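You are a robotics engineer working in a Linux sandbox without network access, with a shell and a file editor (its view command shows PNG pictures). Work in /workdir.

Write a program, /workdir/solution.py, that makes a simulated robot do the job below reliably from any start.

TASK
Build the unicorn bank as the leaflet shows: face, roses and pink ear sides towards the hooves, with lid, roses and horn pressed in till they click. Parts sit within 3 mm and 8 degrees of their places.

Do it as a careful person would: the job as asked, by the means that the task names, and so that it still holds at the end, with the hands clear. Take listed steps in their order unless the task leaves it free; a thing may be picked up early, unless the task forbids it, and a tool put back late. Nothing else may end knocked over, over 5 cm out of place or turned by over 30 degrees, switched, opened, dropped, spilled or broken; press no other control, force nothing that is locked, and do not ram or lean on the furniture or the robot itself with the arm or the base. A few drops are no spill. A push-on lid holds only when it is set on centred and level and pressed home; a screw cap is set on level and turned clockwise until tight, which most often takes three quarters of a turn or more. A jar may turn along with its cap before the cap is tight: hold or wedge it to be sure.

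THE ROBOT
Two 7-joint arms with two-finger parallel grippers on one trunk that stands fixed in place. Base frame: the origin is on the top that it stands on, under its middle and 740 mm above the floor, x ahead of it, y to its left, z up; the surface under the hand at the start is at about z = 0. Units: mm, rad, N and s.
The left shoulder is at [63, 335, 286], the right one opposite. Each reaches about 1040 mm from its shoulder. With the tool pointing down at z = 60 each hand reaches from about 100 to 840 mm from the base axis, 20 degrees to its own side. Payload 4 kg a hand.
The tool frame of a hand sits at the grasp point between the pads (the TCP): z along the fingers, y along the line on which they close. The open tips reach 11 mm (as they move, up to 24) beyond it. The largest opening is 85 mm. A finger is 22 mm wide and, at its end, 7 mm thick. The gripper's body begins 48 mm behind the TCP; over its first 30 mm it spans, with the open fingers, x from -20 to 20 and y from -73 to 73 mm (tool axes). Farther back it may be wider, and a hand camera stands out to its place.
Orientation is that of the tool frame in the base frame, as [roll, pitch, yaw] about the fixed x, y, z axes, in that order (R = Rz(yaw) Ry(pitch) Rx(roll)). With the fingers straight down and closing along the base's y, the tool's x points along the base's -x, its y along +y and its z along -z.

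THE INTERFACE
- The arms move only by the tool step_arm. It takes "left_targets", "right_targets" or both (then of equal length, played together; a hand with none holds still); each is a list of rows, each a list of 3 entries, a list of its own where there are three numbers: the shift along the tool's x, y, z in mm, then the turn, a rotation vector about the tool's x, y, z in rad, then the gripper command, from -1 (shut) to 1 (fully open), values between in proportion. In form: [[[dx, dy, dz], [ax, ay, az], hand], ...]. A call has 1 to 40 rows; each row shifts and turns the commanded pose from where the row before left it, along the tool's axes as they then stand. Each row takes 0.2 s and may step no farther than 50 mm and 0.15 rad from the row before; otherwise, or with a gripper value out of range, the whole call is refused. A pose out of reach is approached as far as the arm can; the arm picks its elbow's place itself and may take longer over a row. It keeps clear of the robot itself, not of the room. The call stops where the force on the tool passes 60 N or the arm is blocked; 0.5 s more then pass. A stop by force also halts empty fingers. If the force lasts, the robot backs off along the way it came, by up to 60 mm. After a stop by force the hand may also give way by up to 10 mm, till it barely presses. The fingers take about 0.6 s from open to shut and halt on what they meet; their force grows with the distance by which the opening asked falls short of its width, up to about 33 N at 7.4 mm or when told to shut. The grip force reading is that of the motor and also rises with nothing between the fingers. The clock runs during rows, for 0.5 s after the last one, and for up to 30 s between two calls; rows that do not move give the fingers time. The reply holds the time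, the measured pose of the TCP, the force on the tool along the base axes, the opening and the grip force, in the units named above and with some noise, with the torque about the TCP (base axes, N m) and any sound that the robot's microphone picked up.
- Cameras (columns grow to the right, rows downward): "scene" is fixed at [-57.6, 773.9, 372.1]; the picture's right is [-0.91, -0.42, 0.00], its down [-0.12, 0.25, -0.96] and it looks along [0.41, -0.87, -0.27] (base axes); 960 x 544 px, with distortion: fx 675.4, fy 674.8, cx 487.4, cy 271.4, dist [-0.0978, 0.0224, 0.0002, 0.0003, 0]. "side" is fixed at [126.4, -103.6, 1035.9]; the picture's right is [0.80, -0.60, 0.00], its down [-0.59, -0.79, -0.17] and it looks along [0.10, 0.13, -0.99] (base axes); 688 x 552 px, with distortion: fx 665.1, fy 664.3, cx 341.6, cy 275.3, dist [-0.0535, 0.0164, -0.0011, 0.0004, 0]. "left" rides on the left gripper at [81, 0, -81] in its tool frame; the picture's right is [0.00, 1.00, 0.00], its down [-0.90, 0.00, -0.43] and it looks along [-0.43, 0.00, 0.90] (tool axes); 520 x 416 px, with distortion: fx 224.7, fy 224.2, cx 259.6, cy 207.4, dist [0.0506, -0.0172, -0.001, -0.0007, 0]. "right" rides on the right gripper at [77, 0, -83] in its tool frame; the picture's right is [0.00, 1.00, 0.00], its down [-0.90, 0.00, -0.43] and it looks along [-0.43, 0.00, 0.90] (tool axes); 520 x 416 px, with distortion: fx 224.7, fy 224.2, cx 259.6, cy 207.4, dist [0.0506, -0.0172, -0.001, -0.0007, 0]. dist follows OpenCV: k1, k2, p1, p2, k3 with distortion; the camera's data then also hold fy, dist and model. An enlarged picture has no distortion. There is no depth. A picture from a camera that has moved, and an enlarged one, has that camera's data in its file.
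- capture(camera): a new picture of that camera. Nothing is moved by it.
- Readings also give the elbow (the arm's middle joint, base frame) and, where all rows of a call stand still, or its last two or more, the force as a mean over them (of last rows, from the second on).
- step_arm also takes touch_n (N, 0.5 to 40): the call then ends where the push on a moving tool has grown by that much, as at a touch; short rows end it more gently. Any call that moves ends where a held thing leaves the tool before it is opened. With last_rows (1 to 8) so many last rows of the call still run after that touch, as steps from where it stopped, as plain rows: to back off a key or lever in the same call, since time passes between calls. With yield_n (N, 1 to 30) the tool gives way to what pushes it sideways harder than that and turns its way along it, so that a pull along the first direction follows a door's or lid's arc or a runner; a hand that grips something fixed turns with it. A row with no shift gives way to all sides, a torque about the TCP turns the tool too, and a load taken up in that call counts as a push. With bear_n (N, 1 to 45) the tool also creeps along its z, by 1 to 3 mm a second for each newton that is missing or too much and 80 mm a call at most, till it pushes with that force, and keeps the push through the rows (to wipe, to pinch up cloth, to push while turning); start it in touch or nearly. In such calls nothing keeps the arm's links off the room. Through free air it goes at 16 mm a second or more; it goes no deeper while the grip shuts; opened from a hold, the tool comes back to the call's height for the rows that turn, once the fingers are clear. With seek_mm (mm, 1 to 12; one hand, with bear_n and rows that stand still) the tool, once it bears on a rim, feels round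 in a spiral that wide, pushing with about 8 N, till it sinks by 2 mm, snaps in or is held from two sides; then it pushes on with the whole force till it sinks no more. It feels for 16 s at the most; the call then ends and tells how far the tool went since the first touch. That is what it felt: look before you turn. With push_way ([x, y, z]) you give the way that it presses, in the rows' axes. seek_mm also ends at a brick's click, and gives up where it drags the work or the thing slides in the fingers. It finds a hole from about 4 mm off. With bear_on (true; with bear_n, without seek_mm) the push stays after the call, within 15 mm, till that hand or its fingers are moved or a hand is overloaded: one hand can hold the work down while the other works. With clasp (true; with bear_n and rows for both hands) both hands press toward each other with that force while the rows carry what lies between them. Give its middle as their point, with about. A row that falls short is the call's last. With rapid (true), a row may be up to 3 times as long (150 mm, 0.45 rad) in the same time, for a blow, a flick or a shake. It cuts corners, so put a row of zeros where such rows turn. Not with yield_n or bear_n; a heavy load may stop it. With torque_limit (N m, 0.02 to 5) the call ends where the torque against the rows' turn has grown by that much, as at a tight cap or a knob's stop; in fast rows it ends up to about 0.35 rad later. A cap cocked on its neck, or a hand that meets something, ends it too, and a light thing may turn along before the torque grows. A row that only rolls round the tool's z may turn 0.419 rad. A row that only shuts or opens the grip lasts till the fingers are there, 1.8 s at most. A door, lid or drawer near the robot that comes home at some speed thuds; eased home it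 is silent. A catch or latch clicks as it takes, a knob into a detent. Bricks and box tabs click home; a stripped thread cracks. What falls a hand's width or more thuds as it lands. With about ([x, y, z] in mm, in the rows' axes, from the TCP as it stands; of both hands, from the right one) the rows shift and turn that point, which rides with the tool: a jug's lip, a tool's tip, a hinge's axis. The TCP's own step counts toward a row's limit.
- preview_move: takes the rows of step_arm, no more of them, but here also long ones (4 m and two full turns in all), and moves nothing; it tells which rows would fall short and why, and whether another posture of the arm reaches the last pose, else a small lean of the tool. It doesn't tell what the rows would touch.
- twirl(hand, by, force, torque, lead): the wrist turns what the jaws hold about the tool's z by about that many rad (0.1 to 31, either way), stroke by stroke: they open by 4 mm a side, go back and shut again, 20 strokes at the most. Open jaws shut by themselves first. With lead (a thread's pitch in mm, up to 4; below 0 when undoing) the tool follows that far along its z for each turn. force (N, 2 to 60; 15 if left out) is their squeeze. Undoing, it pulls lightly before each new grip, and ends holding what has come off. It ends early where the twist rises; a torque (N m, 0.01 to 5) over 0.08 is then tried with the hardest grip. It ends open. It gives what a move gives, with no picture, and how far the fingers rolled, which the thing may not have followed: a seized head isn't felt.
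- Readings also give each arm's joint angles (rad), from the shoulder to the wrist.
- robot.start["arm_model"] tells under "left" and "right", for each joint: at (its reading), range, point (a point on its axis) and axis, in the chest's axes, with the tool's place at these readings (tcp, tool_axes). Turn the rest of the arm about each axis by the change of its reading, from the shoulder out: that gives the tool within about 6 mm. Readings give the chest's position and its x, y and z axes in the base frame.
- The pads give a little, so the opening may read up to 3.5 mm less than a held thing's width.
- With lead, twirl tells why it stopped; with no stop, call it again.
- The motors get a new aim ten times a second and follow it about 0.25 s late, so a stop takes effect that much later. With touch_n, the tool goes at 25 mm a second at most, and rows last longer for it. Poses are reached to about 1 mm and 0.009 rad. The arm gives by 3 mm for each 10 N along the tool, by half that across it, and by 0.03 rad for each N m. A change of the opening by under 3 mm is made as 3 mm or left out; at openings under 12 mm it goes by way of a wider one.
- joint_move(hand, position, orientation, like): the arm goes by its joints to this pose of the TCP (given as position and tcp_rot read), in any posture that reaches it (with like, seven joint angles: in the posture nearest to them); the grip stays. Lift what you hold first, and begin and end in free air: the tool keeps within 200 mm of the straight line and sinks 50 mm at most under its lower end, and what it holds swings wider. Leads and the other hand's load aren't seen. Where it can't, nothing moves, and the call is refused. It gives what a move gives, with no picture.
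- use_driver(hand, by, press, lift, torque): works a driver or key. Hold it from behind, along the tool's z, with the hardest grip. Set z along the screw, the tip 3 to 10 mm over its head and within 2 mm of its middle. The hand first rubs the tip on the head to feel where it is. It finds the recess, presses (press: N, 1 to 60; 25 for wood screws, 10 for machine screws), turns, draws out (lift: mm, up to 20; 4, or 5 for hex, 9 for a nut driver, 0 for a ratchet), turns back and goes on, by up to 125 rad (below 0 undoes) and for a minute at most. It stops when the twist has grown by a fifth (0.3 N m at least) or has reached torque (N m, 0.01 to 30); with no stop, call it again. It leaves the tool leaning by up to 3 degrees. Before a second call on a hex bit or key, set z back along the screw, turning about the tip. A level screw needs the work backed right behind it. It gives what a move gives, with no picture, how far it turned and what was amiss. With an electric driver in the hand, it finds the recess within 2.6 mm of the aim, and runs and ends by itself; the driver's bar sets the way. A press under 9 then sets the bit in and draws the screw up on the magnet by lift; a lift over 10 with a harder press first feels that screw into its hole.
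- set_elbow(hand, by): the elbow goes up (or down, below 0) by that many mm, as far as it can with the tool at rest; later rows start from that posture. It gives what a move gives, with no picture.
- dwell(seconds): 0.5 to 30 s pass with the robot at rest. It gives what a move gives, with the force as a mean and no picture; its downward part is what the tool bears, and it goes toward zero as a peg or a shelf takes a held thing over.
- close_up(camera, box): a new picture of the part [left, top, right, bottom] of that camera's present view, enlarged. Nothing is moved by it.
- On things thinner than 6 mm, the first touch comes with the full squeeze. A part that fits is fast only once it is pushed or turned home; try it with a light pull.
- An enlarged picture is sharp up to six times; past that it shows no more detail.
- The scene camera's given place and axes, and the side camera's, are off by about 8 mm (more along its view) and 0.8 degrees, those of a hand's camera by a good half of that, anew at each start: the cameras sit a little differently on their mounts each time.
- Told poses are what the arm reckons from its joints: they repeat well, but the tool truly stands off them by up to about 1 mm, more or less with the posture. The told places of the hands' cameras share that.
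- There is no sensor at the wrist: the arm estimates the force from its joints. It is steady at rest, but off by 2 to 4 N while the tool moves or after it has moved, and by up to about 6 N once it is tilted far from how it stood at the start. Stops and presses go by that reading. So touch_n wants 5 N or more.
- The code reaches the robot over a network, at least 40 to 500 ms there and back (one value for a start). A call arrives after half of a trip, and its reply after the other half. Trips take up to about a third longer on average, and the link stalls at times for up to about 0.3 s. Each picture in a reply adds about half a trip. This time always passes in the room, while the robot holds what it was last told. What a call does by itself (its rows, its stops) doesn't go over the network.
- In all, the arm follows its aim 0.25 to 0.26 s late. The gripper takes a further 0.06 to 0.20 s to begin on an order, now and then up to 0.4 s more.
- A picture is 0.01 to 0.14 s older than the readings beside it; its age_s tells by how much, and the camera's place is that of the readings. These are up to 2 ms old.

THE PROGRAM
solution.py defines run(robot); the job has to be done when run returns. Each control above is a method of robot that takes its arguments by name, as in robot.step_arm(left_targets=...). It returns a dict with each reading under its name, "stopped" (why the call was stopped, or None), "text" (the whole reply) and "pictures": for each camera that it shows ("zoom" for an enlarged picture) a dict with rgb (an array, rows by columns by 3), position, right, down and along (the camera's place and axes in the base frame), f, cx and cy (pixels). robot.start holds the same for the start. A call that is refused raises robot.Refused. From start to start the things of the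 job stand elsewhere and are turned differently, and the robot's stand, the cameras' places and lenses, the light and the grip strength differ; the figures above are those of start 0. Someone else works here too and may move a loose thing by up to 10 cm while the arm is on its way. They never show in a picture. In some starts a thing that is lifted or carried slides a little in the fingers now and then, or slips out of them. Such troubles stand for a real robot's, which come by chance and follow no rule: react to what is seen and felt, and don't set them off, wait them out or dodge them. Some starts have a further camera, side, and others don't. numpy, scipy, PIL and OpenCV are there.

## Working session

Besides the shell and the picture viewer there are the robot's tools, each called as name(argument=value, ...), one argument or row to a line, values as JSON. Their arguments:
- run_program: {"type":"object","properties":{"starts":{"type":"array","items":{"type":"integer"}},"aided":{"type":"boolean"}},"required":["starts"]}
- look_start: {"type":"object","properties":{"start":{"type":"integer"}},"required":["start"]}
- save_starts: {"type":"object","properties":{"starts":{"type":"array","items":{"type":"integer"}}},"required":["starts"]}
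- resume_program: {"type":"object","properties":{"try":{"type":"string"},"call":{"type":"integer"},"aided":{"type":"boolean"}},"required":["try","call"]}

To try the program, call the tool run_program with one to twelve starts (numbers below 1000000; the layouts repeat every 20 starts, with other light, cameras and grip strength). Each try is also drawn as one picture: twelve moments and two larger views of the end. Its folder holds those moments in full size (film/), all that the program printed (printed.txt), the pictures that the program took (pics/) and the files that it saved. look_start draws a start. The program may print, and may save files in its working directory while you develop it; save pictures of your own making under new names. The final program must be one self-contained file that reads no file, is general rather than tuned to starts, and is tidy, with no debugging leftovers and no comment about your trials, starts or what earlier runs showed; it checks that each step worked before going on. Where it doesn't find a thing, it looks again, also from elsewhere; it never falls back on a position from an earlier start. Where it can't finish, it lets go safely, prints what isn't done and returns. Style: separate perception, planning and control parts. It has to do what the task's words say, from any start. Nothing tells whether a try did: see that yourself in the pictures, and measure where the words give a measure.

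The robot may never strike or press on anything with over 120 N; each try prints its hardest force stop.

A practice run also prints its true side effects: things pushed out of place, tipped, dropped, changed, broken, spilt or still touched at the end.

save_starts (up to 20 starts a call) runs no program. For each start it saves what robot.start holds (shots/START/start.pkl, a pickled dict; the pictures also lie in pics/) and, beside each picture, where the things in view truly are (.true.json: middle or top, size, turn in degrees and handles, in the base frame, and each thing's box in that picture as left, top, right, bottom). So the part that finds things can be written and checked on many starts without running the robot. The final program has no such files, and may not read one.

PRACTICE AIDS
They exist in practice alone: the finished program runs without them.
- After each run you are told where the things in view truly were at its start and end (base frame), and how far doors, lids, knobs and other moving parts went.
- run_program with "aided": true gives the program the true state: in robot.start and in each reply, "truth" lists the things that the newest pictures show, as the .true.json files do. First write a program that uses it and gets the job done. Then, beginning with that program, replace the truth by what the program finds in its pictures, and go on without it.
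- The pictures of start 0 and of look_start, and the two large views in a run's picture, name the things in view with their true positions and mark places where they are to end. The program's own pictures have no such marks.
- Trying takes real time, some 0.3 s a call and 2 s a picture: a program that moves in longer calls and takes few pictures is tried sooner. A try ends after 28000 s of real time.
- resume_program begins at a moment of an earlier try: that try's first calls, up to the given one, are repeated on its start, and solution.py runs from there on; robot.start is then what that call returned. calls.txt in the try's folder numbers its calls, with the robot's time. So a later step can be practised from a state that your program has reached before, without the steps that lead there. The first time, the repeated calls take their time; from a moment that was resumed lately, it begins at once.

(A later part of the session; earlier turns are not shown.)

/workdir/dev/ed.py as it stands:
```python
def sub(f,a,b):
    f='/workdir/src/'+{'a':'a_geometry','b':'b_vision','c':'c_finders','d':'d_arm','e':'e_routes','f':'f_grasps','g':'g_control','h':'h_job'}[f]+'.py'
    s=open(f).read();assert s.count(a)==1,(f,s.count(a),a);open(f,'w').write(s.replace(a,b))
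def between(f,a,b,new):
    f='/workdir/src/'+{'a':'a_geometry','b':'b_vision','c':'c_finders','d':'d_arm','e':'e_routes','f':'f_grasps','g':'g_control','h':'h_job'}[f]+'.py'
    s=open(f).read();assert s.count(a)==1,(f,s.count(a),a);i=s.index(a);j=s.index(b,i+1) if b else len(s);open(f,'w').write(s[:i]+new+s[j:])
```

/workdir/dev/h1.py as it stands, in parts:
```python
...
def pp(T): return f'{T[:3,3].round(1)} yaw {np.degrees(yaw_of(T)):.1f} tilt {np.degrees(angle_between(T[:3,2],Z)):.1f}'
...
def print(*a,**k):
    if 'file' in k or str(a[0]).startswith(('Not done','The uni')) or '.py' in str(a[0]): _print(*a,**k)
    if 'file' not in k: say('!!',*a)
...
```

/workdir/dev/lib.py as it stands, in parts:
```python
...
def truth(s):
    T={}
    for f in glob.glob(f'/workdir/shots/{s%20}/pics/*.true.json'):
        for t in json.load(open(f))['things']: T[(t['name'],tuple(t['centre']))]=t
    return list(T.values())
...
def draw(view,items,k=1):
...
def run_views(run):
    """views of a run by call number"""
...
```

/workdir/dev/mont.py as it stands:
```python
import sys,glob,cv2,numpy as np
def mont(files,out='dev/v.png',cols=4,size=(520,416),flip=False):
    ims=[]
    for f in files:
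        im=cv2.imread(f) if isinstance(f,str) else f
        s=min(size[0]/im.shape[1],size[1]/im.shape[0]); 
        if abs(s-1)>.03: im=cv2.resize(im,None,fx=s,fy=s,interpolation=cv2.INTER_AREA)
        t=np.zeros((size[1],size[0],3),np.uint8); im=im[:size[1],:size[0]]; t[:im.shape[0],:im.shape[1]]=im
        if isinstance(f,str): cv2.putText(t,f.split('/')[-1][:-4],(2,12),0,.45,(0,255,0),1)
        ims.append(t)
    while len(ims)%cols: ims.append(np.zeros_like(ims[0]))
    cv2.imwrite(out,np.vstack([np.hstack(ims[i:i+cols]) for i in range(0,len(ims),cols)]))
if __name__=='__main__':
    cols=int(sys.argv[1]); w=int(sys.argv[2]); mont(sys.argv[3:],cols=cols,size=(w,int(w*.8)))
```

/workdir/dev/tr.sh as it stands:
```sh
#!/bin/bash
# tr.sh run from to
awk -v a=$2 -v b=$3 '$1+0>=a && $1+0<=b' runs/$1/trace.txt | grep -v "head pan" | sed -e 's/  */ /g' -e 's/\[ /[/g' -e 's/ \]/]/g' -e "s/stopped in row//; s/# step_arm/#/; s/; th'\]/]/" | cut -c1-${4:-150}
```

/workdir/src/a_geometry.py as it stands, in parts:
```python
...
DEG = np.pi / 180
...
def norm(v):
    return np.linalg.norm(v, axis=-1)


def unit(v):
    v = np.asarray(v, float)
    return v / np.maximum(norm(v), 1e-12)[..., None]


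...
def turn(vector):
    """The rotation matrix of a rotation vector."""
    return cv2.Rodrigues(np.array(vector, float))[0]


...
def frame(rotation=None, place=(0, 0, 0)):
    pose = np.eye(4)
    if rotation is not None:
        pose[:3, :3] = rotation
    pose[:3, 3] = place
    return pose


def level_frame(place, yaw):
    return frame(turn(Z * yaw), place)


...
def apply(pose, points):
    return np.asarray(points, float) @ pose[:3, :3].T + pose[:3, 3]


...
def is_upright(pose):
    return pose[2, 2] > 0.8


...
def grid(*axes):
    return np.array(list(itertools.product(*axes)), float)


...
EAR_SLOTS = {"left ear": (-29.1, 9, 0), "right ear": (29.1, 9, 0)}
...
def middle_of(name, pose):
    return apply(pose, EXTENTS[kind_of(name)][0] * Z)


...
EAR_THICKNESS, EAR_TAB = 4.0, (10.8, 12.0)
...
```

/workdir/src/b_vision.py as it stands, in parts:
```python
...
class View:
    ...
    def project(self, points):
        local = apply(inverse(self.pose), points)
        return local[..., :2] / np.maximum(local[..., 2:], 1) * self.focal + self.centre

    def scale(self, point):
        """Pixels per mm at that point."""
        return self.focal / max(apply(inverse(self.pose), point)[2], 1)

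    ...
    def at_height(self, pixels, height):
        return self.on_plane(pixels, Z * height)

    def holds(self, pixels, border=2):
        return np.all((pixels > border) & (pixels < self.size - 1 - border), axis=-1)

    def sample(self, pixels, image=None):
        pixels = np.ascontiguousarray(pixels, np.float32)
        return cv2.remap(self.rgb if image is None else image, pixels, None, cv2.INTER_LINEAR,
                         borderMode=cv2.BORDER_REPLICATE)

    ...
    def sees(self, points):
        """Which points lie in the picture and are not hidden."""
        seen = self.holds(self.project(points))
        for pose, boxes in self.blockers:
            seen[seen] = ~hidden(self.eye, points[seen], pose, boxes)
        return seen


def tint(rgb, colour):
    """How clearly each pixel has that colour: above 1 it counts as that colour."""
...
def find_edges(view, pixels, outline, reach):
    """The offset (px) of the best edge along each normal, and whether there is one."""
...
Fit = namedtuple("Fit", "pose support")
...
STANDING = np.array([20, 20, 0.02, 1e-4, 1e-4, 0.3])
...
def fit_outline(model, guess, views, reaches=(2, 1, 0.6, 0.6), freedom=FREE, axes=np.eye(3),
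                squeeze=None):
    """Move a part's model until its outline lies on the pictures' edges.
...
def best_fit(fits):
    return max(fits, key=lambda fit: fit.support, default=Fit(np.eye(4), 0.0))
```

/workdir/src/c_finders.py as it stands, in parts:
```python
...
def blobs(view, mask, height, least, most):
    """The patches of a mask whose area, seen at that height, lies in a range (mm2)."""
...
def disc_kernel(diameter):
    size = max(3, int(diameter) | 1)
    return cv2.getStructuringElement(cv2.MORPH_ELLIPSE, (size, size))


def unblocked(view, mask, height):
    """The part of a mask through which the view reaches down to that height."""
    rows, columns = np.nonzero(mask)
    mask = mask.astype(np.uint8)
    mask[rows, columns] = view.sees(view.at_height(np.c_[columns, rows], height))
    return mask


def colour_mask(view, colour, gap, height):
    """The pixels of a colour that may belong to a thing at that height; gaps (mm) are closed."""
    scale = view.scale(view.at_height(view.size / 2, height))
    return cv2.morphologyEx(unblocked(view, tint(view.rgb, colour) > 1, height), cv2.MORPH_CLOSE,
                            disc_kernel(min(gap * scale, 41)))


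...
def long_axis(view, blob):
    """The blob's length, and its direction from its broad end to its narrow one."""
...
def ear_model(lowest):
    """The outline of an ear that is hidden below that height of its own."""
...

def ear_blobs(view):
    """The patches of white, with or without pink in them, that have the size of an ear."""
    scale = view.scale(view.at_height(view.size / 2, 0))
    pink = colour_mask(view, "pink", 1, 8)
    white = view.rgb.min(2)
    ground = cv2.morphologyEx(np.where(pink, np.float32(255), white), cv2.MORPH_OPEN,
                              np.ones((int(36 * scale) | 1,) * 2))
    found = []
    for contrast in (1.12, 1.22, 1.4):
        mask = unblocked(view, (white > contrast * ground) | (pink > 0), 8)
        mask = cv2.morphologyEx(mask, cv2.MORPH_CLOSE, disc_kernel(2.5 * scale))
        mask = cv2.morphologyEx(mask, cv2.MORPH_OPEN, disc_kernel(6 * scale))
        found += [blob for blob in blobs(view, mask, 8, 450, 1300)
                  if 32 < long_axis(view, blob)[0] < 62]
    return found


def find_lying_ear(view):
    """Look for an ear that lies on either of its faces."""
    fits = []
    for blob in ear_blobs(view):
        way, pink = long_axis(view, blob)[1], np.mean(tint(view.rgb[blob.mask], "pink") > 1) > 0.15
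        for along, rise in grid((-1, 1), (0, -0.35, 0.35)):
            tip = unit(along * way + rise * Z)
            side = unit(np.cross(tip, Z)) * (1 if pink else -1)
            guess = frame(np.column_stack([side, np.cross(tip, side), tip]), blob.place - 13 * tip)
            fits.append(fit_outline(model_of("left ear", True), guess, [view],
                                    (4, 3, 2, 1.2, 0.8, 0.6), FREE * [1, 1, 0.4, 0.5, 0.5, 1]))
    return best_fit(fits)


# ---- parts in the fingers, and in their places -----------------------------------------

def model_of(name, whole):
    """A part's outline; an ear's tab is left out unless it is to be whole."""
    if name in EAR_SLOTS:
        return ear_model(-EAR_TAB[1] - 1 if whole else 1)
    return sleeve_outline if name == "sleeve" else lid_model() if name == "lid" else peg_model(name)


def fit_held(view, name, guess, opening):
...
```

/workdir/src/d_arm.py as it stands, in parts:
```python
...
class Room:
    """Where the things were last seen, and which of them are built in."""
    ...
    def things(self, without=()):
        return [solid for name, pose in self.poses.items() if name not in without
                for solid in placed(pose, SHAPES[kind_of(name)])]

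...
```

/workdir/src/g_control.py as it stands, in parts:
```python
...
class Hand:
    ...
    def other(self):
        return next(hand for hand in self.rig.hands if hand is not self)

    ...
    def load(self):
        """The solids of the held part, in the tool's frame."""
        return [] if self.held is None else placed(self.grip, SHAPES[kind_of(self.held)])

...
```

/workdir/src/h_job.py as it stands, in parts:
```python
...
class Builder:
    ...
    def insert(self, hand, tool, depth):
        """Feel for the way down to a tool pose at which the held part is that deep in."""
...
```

```bash
cd /workdir; for s in 41 42 43 44; do echo == $s; grep "DROP\|!!\|held horn\|fit .* ear" runs/034_start$s/trace.txt | sed -e 's/  */ /g' -e 's/\[ /[/g' | awk '{k=$0; sub(/^ *[0-9]+ /,"",k); if(!(k in seen)) print; seen[k]=1}' | cut -c1-110 | head -22 | grep -v "dropped\|has left"; done
```

```text
== 41
 43 DROP sleeve [434. 298. 147.]
 46 !! sleeve: the sleeve has not been seen
 103 DROP lid [220. 185. 78.]
 106 !! lid: the lid has not been seen
 185 fit left ear [363.5 -199.9 22.8] yaw -89.5 tilt 0.9 0.81 [1.7 -0.1 -1.5]
 187 fit left ear [364.6 -199.8 20. ] yaw -89.6 tilt 0.4 0.76 [0.4 -0.1 1.2]
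 198 DROP left ear [375. -169. 115.]
 203 !! left ear: the left ear has not been seen
 217 fit left ear [368. -197.2 13. ] yaw -93.1 tilt 7.2 0.12 [8.6 28.8 8.3]
 217 !! left ear: the left ear is not where it was seen
 233 fit left ear [367.5 -198.7 -12.5] yaw 4.4 tilt 118.8 0.23 [6.7 41.7 54.1]
 248 fit left ear [363.5 -326. 36.5] yaw 170.9 tilt 107.6 0.29 [-1. 58.1 2.6]
 263 fit left ear [367.9 -304.6 22. ] yaw -11.2 tilt 58.8 0.22 [0.3 60.9 5.9]
 278 fit left ear [357.1 -348.6 8.2] yaw 83.7 tilt 111.5 0.24 [-4.9 94. 31.8]
 295 fit left ear [355.7 -349.1 5.6] yaw 91.9 tilt 87.3 0.22 [-4.5 94. 28.8]
 310 fit left ear [381.9 -339.6 15.4] yaw -75.1 tilt 100.7 0.22 [-3.6 87.3 22.1]
 325 fit left ear [356. -349. 7.7] yaw 78.7 tilt 111.3 0.23 [-3.8 94.8 32.3]
 327 fit right ear [363.9 -254.9 22.6] yaw -89.9 tilt 0.9 0.87 [1.4 -0.1 -1.4]
 329 fit right ear [364.5 -254.6 20.2] yaw -89.2 tilt 0.8 0.72 [0.4 -0.2 1.1]
== 42
 42 DROP sleeve [352. 348. 182.]
 45 !! sleeve: the sleeve has not been seen
 106 DROP lid [232. 270. 74.]
 109 !! lid: the lid has not been seen
 189 fit left ear [313.6 -49.6 22.1] yaw -90.0 tilt 1.0 0.87 [1.7 -0.4 -0.8]
 191 fit left ear [315.1 -49.5 20.5] yaw -89.2 tilt 0.4 0.76 [-0. -0.5 0.7]
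 203 DROP left ear [320. -18. 113.]
 208 !! left ear: the left ear has not been seen
 226 fit left ear [311.8 -50.1 22.7] yaw -90.1 tilt 5.5 0.0 [8.1 32.4 -1.3]
 226 !! left ear: the left ear is not where it was seen
 245 fit left ear [0. 0. 0.] yaw 0.0 tilt 0.0 0.0 [320. -19. 21.2]
 354 fit right ear [314.5 -104.2 22.1] yaw -90.7 tilt 0.6 0.86 [0.7 -0.8 -0.8]
 356 fit right ear [315.1 -104.4 21.2] yaw -90.1 tilt 0.4 0.86 [-0.2 -0.5 0.1]
 367 DROP right ear [321. -37. 104.]
 372 !! right ear: the right ear has not been seen
 387 fit right ear [314.5 -106.7 19.4] yaw -87.3 tilt 3.2 0.0 [6.1 28.1 -5.1]
 387 !! right ear: the right ear is not where it was seen
 410 fit right ear [32.2 -13.6 6.4] yaw 34.2 tilt 110.2 0.22 [276.4 36.2 10.4]
== 43
 40 DROP sleeve [408. 292. 201.]
 43 !! sleeve: the sleeve has not been seen
 105 DROP lid [416. 443. 79.]
 108 !! lid: the lid has not been seen
 188 fit left ear [365.6 5.4 21.5] yaw -92.8 tilt 0.5 0.81 [1.5 -0.5 -0.3]
 190 fit left ear [366.2 5.4 20.7] yaw -92.9 tilt 0.2 0.69 [0.8 -0.4 0.6]
 217 fit left ear [364.5 6.8 22. ] yaw -92.2 tilt 7.7 0.77 [1.4 0.1 -1.6]
 219 fit left ear [365.6 6.7 20.5] yaw -92.8 tilt 7.2 0.78 [0.2 0.2 -0.2]
 232 DROP left ear [374. 123. 134.]
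 235 !! left ear: the left ear has not been seen
 252 fit left ear [366.7 5.1 22.3] yaw -92.7 tilt 2.9 0.0 [-2.3 -55.1 -1. ]
 252 !! left ear: the left ear is not where it was seen
 268 fit left ear [367.6 -98.4 5.4] yaw -22.9 tilt 58.3 0.2 [3.1 58.6 22.3]
 283 fit left ear [367.7 -98.7 7. ] yaw -21.7 tilt 57.3 0.19 [3.1 58.7 20.6]
 298 fit left ear [355.6 -138.3 11.9] yaw 94.8 tilt 73.8 0.22 [-3.7 86.4 19.2]
 314 fit left ear [358.9 74.8 9. ] yaw -44.6 tilt 125.7 0.32 [18.2 14.7 11.1]
 331 fit left ear [367.4 -98.4 5.9] yaw -21.3 tilt 58.1 0.17 [3.3 58.6 21.8]
 346 fit left ear [352. 100.3 12.3] yaw 97.5 tilt 87.8 0.13 [2.3 -18.7 -0.9]
== 44
 45 DROP sleeve [381. 308. 159.]
 48 !! sleeve: the sleeve has not been seen
 79 !! sleeve: no clear way for the left hand
 139 DROP lid [246. 121. 101.]
 143 !! lid: the lid does not show in the fingers
 152 !! lid: the lid is not where it was seen
 244 fit left ear [330.9 -162.5 23.2] yaw -92.6 tilt 0.3 0.83 [1.2 -0.6 -1.9]
 246 fit left ear [331.9 -162.8 20.6] yaw -92.4 tilt 0.3 0.73 [0. -0.1 0.7]
 257 DROP left ear [340. -115. 94.]
 262 !! left ear: the left ear has not been seen
 279 fit left ear [328.6 -163.4 19.3] yaw -91.9 tilt 5.1 0.1 [-0.4 -55.5 2. ]
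 279 !! left ear: the left ear is not where it was seen
 293 fit left ear [331.1 -289.9 15.4] yaw -163.9 tilt 63.8 0.24 [3. 60.7 13.6]
 306 fit left ear [341.6 841.7 8. ] yaw 77.5 tilt 90.0 0.0 [-11. -910.7 4. ]
 321 fit left ear [329.5 -289.6 8.6] yaw -170.0 tilt 72.5 0.19 [4.1 59.3 22.3]
 334 fit left ear [0. 0. 0.] yaw 0.0 tilt 0.0 0.0 [344. -72. -1.8]
 367 fit left ear [330.7 -289. 13.8] yaw -162.8 tilt 66.5 0.19 [3.4 59.5 15.7]
 381 fit left ear [335.4 -312.4 7.5] yaw -100.5 tilt 106.5 0.23 [6.8 94.6 31.4]
 383 fit right ear [328.2 -217.5 22.1] yaw -93.2 tilt 0.3 0.84 [0.9 -0.6 -0.8]
```

```bash
cd /workdir && cat > dev/t44.py <<'EOF'
from lib import *
import time
def ear_views(run,least=0):
    """views in which a fallen ear is near the middle, with the true things"""
    V=run_views('/workdir/runs/'+run);T,_=pickle.load(open(f'/workdir/runs/{run}/truth.pkl','rb'));T=dict(T);out=[]
    S=pickle.load(open(f'/workdir/runs/{run}/states.pkl','rb'))
    for n,v in V.items():
        for t in T.get(n,[]):
            if 'foam ear' in t['name'] and t['tilt']>20 and v.holds(v.project(np.array(t['centre'],float)),25) and v.sees(np.array([t['centre']],float))[0]:
                st=[x for _,x in S if x['n']<=n][-1];out.append((n,v,t,st))
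    return out
if __name__=='__main__':
  ims=[]
  for s in (41,42,43,44):
    seen=set()
    for n,v,t,st in sorted(ear_views(f'034_start{s}'),key=lambda x:-x[1].scale(np.array(x[2]['centre']))*(x[1].scale(np.array(x[2]['centre']))<1.5)):
        key=tuple(np.round(np.array(t['centre'])/15))
        if key in seen: continue
        seen.add(key);c=np.array(t['centre'],float);u=v.project(c);print(s,n,t['centre'],t['tilt'],t['yaw'],round(v.scale(c),2))
        im=cv2.getRectSubPix(cv2.imread(v.file),(110,110),tuple(map(float,u)));ims.append(cv2.resize(im,(190,190),interpolation=cv2.INTER_CUBIC))
  cv2.imwrite('/workdir/dev/v.png',np.hstack(ims[:8]))
EOF
cd dev && python3 t44.py
```

```text
41 349 [374.0, -138.0, 12.0] 99 90.0 0.83
42 402 [321.0, -78.0, 28.0] 94 87.0 0.95
42 572 [305.0, 12.0, 7.0] 102 -172.0 0.89
42 380 [316.0, 12.0, 12.0] 99 93.0 0.89
43 479 [339.0, -36.0, 16.0] 102 -92.0 0.87
43 576 [368.0, 83.0, 12.0] 99 50.0 0.84
44 490 [328.0, -131.0, 15.0] 73 -5.0 0.87
44 313 [344.0, -72.0, 12.0] 99 84.0 0.85
44 814 [459.0, -391.0, 2.0] 90 -172.0 0.75
44 585 [450.0, -385.0, 2.0] 90 180.0 3.79
```

View /workdir/dev/v.png

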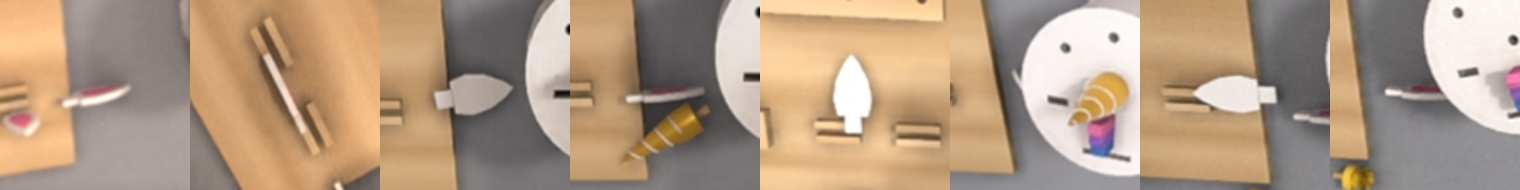

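```bash
cd /workdir && python3 - <<'EOF'
import sys;sys.path.insert(0,'dev')
from ed import *
between('c','def ear_blobs(view):','# ---- parts in the fingers','''def ear_blobs(view):
    """The patches of white, with or without pink in them, that may be an ear; likeliest first."""
    scale = view.scale(view.at_height(view.size / 2, 0))
    pink = colour_mask(view, "pink", 1, 12)
    white = np.where(tint(view.rgb, "wood") > 1.2, 0.8, 1).astype(np.float32) * view.rgb.min(2)
    ground = cv2.morphologyEx(white, cv2.MORPH_OPEN, np.ones((int(36 * scale) | 1,) * 2))
    ground = np.maximum(ground, cv2.medianBlur(white.clip(0, 255).astype(np.uint8),
                                               min(int(70 * scale) | 1, 255)))
    found = []
    for contrast in (1.5, 1.3, 1.15):
        mask = unblocked(view, (white > contrast * ground) | (pink > 0), 12)
        mask = cv2.morphologyEx(mask, cv2.MORPH_CLOSE, disc_kernel(2.5 * scale))
        for blob in blobs(view, mask, 12, 110, 1300):
            place = blob.place
            if (28 < long_axis(view, blob)[0] < 62 and 60 < place[0] < 620
                    and all(norm(place - other.place) > 4 for other in found)):
                found.append(blob)
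    return found


def shows_right_side(view, pose):
    """Whether an ear at that pose is pink just where its pink side faces the camera."""
    points = apply(pose, grid((-2, 2), (-EAR_THICKNESS / 2,), (12, 16, 20)))
    pink = np.mean(tint(view.sample(view.project(points)[None]), "pink") > 0.8) > 0.5
    return pink == (apply(inverse(pose), view.eye)[1] < 0)


def find_fallen_ear(view):
    """Look for an ear that lies on a face, stands on an edge or leans on something."""
    fits = []
    for blob in ear_blobs(view)[:3]:
        way = long_axis(view, blob)[1]
        for half, roll in grid((0, np.pi), np.arange(0, 360, 45) * DEG):
            lying = level_frame(blob.place, np.arctan2(way[1], way[0]) + half) \\
                @ frame(turn(Y * np.pi / 2)) @ level_frame(-14 * Z, roll)
            fits.append(Fit(lying, 0.0))
    for reaches, kept in (((4, 3, 2), 6), ((2.5, 1.8, 1.2, 0.8, 0.6), 1)):
        fits = [fit_outline(ear_model(-np.inf), fit.pose, [view], reaches,
                            np.array([5, 5, 5, 0.15, 0.15, 0.15])) for fit in fits]
        fits = [Fit(pose, support * (1 if shows_right_side(view, pose) else 0.4))
                for pose, support in fits]
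        fits = sorted(fits, key=lambda fit: -fit.support)[:kept]
    return best_fit(fits)


''')
sub('c','return ear_model(-EAR_TAB[1] - 1 if whole else 1)','return ear_model(-np.inf if whole else 1)')
EOF
cat > dev/t45.py <<'EOF'
from t44 import *
def past(v,st,skip):
    room=Room();room.poses={k:p for k,p in st['poses'].items() if not('ear' in k and k in skip)}
    return v.past(map(boxes_of,room.things(['board','rack'])),2)
if __name__=='__main__':
 for s in (41,42,43,44):
    res={}
    for n,v,t,st in ear_views(f'034_start{s}'):
        c=np.array(t['centre'],float);key=tuple(np.round(c/15))
        if len(res.setdefault(key,[t['centre']]))>9: continue
        w=past(v,st,st['fallen']|{k for k in EAR_SLOTS if k in st['poses'] and not is_upright(st['poses'][k])})
        if not w.sees(c[None])[0]: continue
        t0=time.time();B=ear_blobs(w);d=[norm(b.pixel-v.project(c))/v.scale(c) for b in B]
        r=f'{n}:{int(np.argmin(d)) if d and min(d)<12 else "-"}/{len(B)}'
        if v.scale(c)>1.5: f=find_fallen_ear(w);r+=f' [{f.support:.2f} {(middle_of("left ear",f.pose)-c).round(0)} {time.time()-t0:.1f}s]'
        res[key].append(r)
    for r in res.values(): print(s,*r)
EOF
cd dev && python3 t45.py | cut -c1-250
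```

```text
41 [374.0, -138.0, 12.0] 349:0/3 352:0/4 362:0/6 365:0/3 376:0/3 379:0/3 391:0/2 394:0/3 406:0/3
42 [316.0, 12.0, 12.0] 376:1/7 380:2/3 381:0/1 390:1/4 394:0/2 395:0/1 403:1/4 416:1/5 420:0/2
42 [321.0, -78.0, 28.0] 376:0/7 380:1/3 383:0/4 387:1/3 [0.69 [ 1. -0. -2.] 1.9s] 390:0/4 394:1/2 397:0/4 402:0/7 403:0/4
42 [305.0, 12.0, 7.0] 530:0/3 [0.95 [-0.  1.  5.] 2.1s] 549:0/2 [0.76 [ 2. -2. -5.] 1.7s] 559:0/2 [0.76 [ 2. -2. -4.] 1.5s] 569:2/6 572:0/2 573:0/1 579:0/1 [0.90 [0. 1. 3.] 0.8s] 584:0/3 587:0/2
43 [368.0, 83.0, 12.0] 240:0/4 243:0/5 244:0/4 257:0/4 260:0/5 261:0/5 272:0/4 275:0/4 276:0/5
43 [339.0, -36.0, 16.0] 376:0/4 380:0/4 383:0/5 390:0/2 [0.92 [-1. -1.  3.] 1.4s] 393:0/5 397:0/5 400:0/6 407:0/2 [0.70 [-0.  4. -7.] 0.6s] 410:0/5
44 [344.0, -72.0, 12.0] 266:2/3 269:-/3 282:0/2 285:-/3 296:0/3 299:-/2 310:0/3 313:-/2 324:0/2
44 [328.0, -131.0, 15.0] 404:0/3 407:0/1 410:0/2 417:0/3 420:0/1 423:0/1 431:0/4 434:0/2 437:0/2
44 [450.0, -385.0, 2.0] 585:1/2 [0.93 [-0. -0.  4.] 0.9s] 588:1/3 [0.75 [-1. -3. -0.] 1.5s] 592:1/2 [0.91 [-0.  1.  2.] 1.6s] 602:1/2 [0.94 [-0. -0.  4.] 1.0s] 605:1/3 [0.77 [-1. -3. -0.] 1.4s] 608:1/2 [0.92 [-0.  1.  3.] 1.2s] 618:1/2 [0.93 [0. 1. 3
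44 [458.0, -388.0, 2.0] 748:0/4 752:0/3 760:1/2 [0.95 [-1. -0.  4.] 1.0s] 763:1/3 [0.78 [-1. -3. -0.] 1.3s] 766:1/2 [0.90 [-1.  1.  2.] 1.3s] 776:1/2 [0.89 [ 0. -0.  5.] 0.8s] 779:1/3 [0.79 [ 0. -2. -0.] 1.3s] 782:1/2 [0.89 [-0.  1.  3.] 1.4s] 792:1/
```

```bash
cd /workdir && dev/tr.sh 034_start44 505 625 150 | grep -v "read\|survey\|TOUCH\|leave" | head -40
```

```text
 508 advance right right ear [2236s]
 512 fit right ear [318.6 -268.9 11.2] yaw 30.6 tilt 91.3 0.22 [2. 149.5 4.1]
 512 !! right ear: the right ear is not where it was seen
 512 advance right horn [2275s]
 514 fit horn [240.3 -347.3 11.7] yaw 11.8 tilt 83.8 [0.62 0.78 0.11] 0.7 [-0.2 -0.7 -2.3]
 517 fit horn [240. -347.6 10.7] yaw 3.6 tilt 85.7 [0.62 0.78 0.08] 0.57 [0.1 -0.4 -0.5]
 517 building_grasps (259, 4.0, 30) 10.9s
 517 pick right horn [2305s]
 519 grasp [0.18 0.2 5.27] point [0.43 0.48 -0.77] cam [-0.51 -0.57 -0.64] tilt 46
 520 confirm [-0.25 -0.05 0.]
 527 set_in right horn [2349s]
 528 held horn [0.18 0.26 0.21] [-0.4 0. 0.3] op 20.4 sh 0.98 0.76
 528 refused joint_move was refused: it found no way there; nothing moved
 533 fit lid [298.3 7.5 92.9] yaw -80.6 tilt 0.1 0.91 [-0.3 0.5 0.5]
 534 held horn [-0.02 -0.06 -0.04] [0. -0.2 -0.] op 20.4 sh 0.98 0.83
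 534 insert slant 40 true-est part [0.1 0.8 -0.3] bank [-0.4 0.4 0.5]
 538 peck True depth 7.0 off [1.2 -0.3 -0.3] open 20.9
 542 check right ['horn'] [2405s]
 545 fit lid [298.3 7.5 92.8] yaw -80.6 tilt 0.1 0.93 [-0.4 0.5 0.6]
 545 seated horn 0.8125
 545 press right horn [2412s]
 552 check left ['horn'] [2429s]
 557 fit lid [298. 8.1 93.3] yaw -80.8 tilt 0.1 1.0 [-0. -1. 0.1]
 557 seated horn 0.8958333333333334
 557 advance right left ear [2441s]
 562 fit yellow [407.4 -137.6 9.3] yaw 1.8 tilt 85.6 [0.2 0.98 0.08] 0.85 [0.1 0.2 0.5]
 564 fit left ear [329.2 -117.7 11.4] yaw -4.0 tilt 66.6 0.92 [-0.1 -0.7 -1.9]
 566 fit left ear [329.2 -117.7 11.4] yaw -3.5 tilt 66.7 0.75 [-0.1 -0.7 -1.9]
 566 building_grasps None 0.1s
 566 shifting_grasps (9, 2.8, 32) 0.0s
 566 pick right left ear [2473s]
 568 grasp [0. 4.61 2.54] point [-0. -0.87 -0.5] cam [0. 0.5 -0.87] tilt 7
 569 confirm [0. 0. 0.]
 576 lay_down right [2499s]
 585 fit left ear [449.5 -398.9 3.1] yaw 176.4 tilt 76.4 0.93 [0.4 0.5 -4.3]
 588 fit left ear [449.6 -399.3 2.3] yaw 173.2 tilt 85.0 0.73 [0.3 0.6 -1.5]
 588 building_grasps (3, 7.3, 32) 0.1s
 588 pick right left ear [2550s]
 591 grasp [0. 8.59 18.61] point [0. -0.5 -0.87] cam [-0. 0.87 -0.5] tilt 55
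 592 confirm [0. 0. 0.]
```

```bash
cd /workdir && dev/tr.sh 034_start44 593 625 130 | grep -v "read\|survey\|TOUCH\|fit\|advance" | head -12; cat > dev/t46.py <<'EOF'
from t44 import *
E=[(n,v) for n,v,t,st in ear_views('034_start44') if t['centre'][2]==2 and v.scale(np.array(t['centre']))>2]
M=ear_model(-np.inf);ims=[]
for a,b in((585,588),(760,763)):
    V=[dict(E)[a],dict(E)[b]];f=find_fallen_ear(V[0]);g=fit_outline(M,f.pose,V);print(pp(g.pose),g.support,g.pose[:3,1])
    p=g.pose.copy();tip=unit(p[:3,2]*[1,1,0]);y=Z*np.sign(p[2,1]);p=frame(np.column_stack([np.cross(y,tip),y,tip]),p[:3,3]*[1,1,0]+2*Z)
    g=fit_outline(M,p,V,(1.5,1,.6,.6),STANDING);print(pp(g.pose),g.support)
    for v in V:
        for o in M(v,g.pose):
            off,ok=find_edges(v,v.project(apply(g.pose,o.points)),o,4);off=off/v.scale(g.pose[:3,3])
            print(o.kind,[f'{lo}:{np.median(off[k]):.2f}' for lo,hi in((-13,-11.9),(-11.9,-.1),(-.1,.1),(.1,10),(10,22),(22,33),(33,40)) for k in[ok&(o.points[:,2]>lo)&(o.points[:,2]<=hi)] if k.any()])
        ims.append(draw(v,[(M,g.pose)],1.5)[100:-100,150:-150])
cv2.imwrite('/workdir/dev/v.png',np.hstack([cv2.resize(i,(480,424)) for i in ims[:2]]))
EOF
cd dev; python3 t46.py
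```

```text
 598 !! left ear: the fingers shut to 18.8 mm
 598 leave right open 31.6 0.0 tips 12.6 [0.8 3.4 3.6]
 605 building_grasps (3, 7.3, 32) 0.1s
 605 pick right left ear [2596s]
 607 grasp [0. 8.59 18.61] point [0. -0.5 -0.87] cam [0. 0.87 -0.5] tilt 55
 608 confirm [0. 0. 0.]
 614 !! left ear: the fingers shut to 18.8 mm
 614 leave right open 31.6 0.1 tips 12.4 [0.4 4.3 2.7]
 621 building_grasps (3, 7.3, 32) 0.1s
 621 pick right left ear [2642s]
 623 grasp [0. 8.59 18.61] point [0. -0.5 -0.87] cam [0. 0.87 -0.5] tilt 55
 624 confirm [0. 0. 0.]
[ 449.57 -399.26    2.26] yaw 173.3 tilt 85.1 0.734375 [-0.11  -0.084  0.99 ]
[ 449.63 -398.92    2.  ] yaw 179.8 tilt 90.0 0.5887096774193549
any ['-0.1:0.86', '0.1:0.19', '10:0.21', '22:0.06', '33:-0.11']
any ['-13:-0.32', '-11.9:0.04']
any ['-0.1:0.15', '0.1:-0.02', '10:0.16', '22:-0.00', '33:-0.37']
any ['-13:-0.47', '-11.9:-0.17']
[ 457.39 -401.98    2.75] yaw -176.0 tilt 83.5 0.58203125 [ 0.068 -0.112  0.991]
[ 457.58 -402.02    2.  ] yaw -179.8 tilt 90.0 0.4959677419354839
any ['-0.1:0.77', '0.1:0.16', '10:0.19', '22:0.15', '33:-0.00']
any ['-13:-0.40', '-11.9:0.05']
any ['-0.1:0.18', '0.1:-0.05', '10:0.14', '22:-0.08', '33:-0.38']
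any ['-13:-0.48', '-11.9:-0.27']
```

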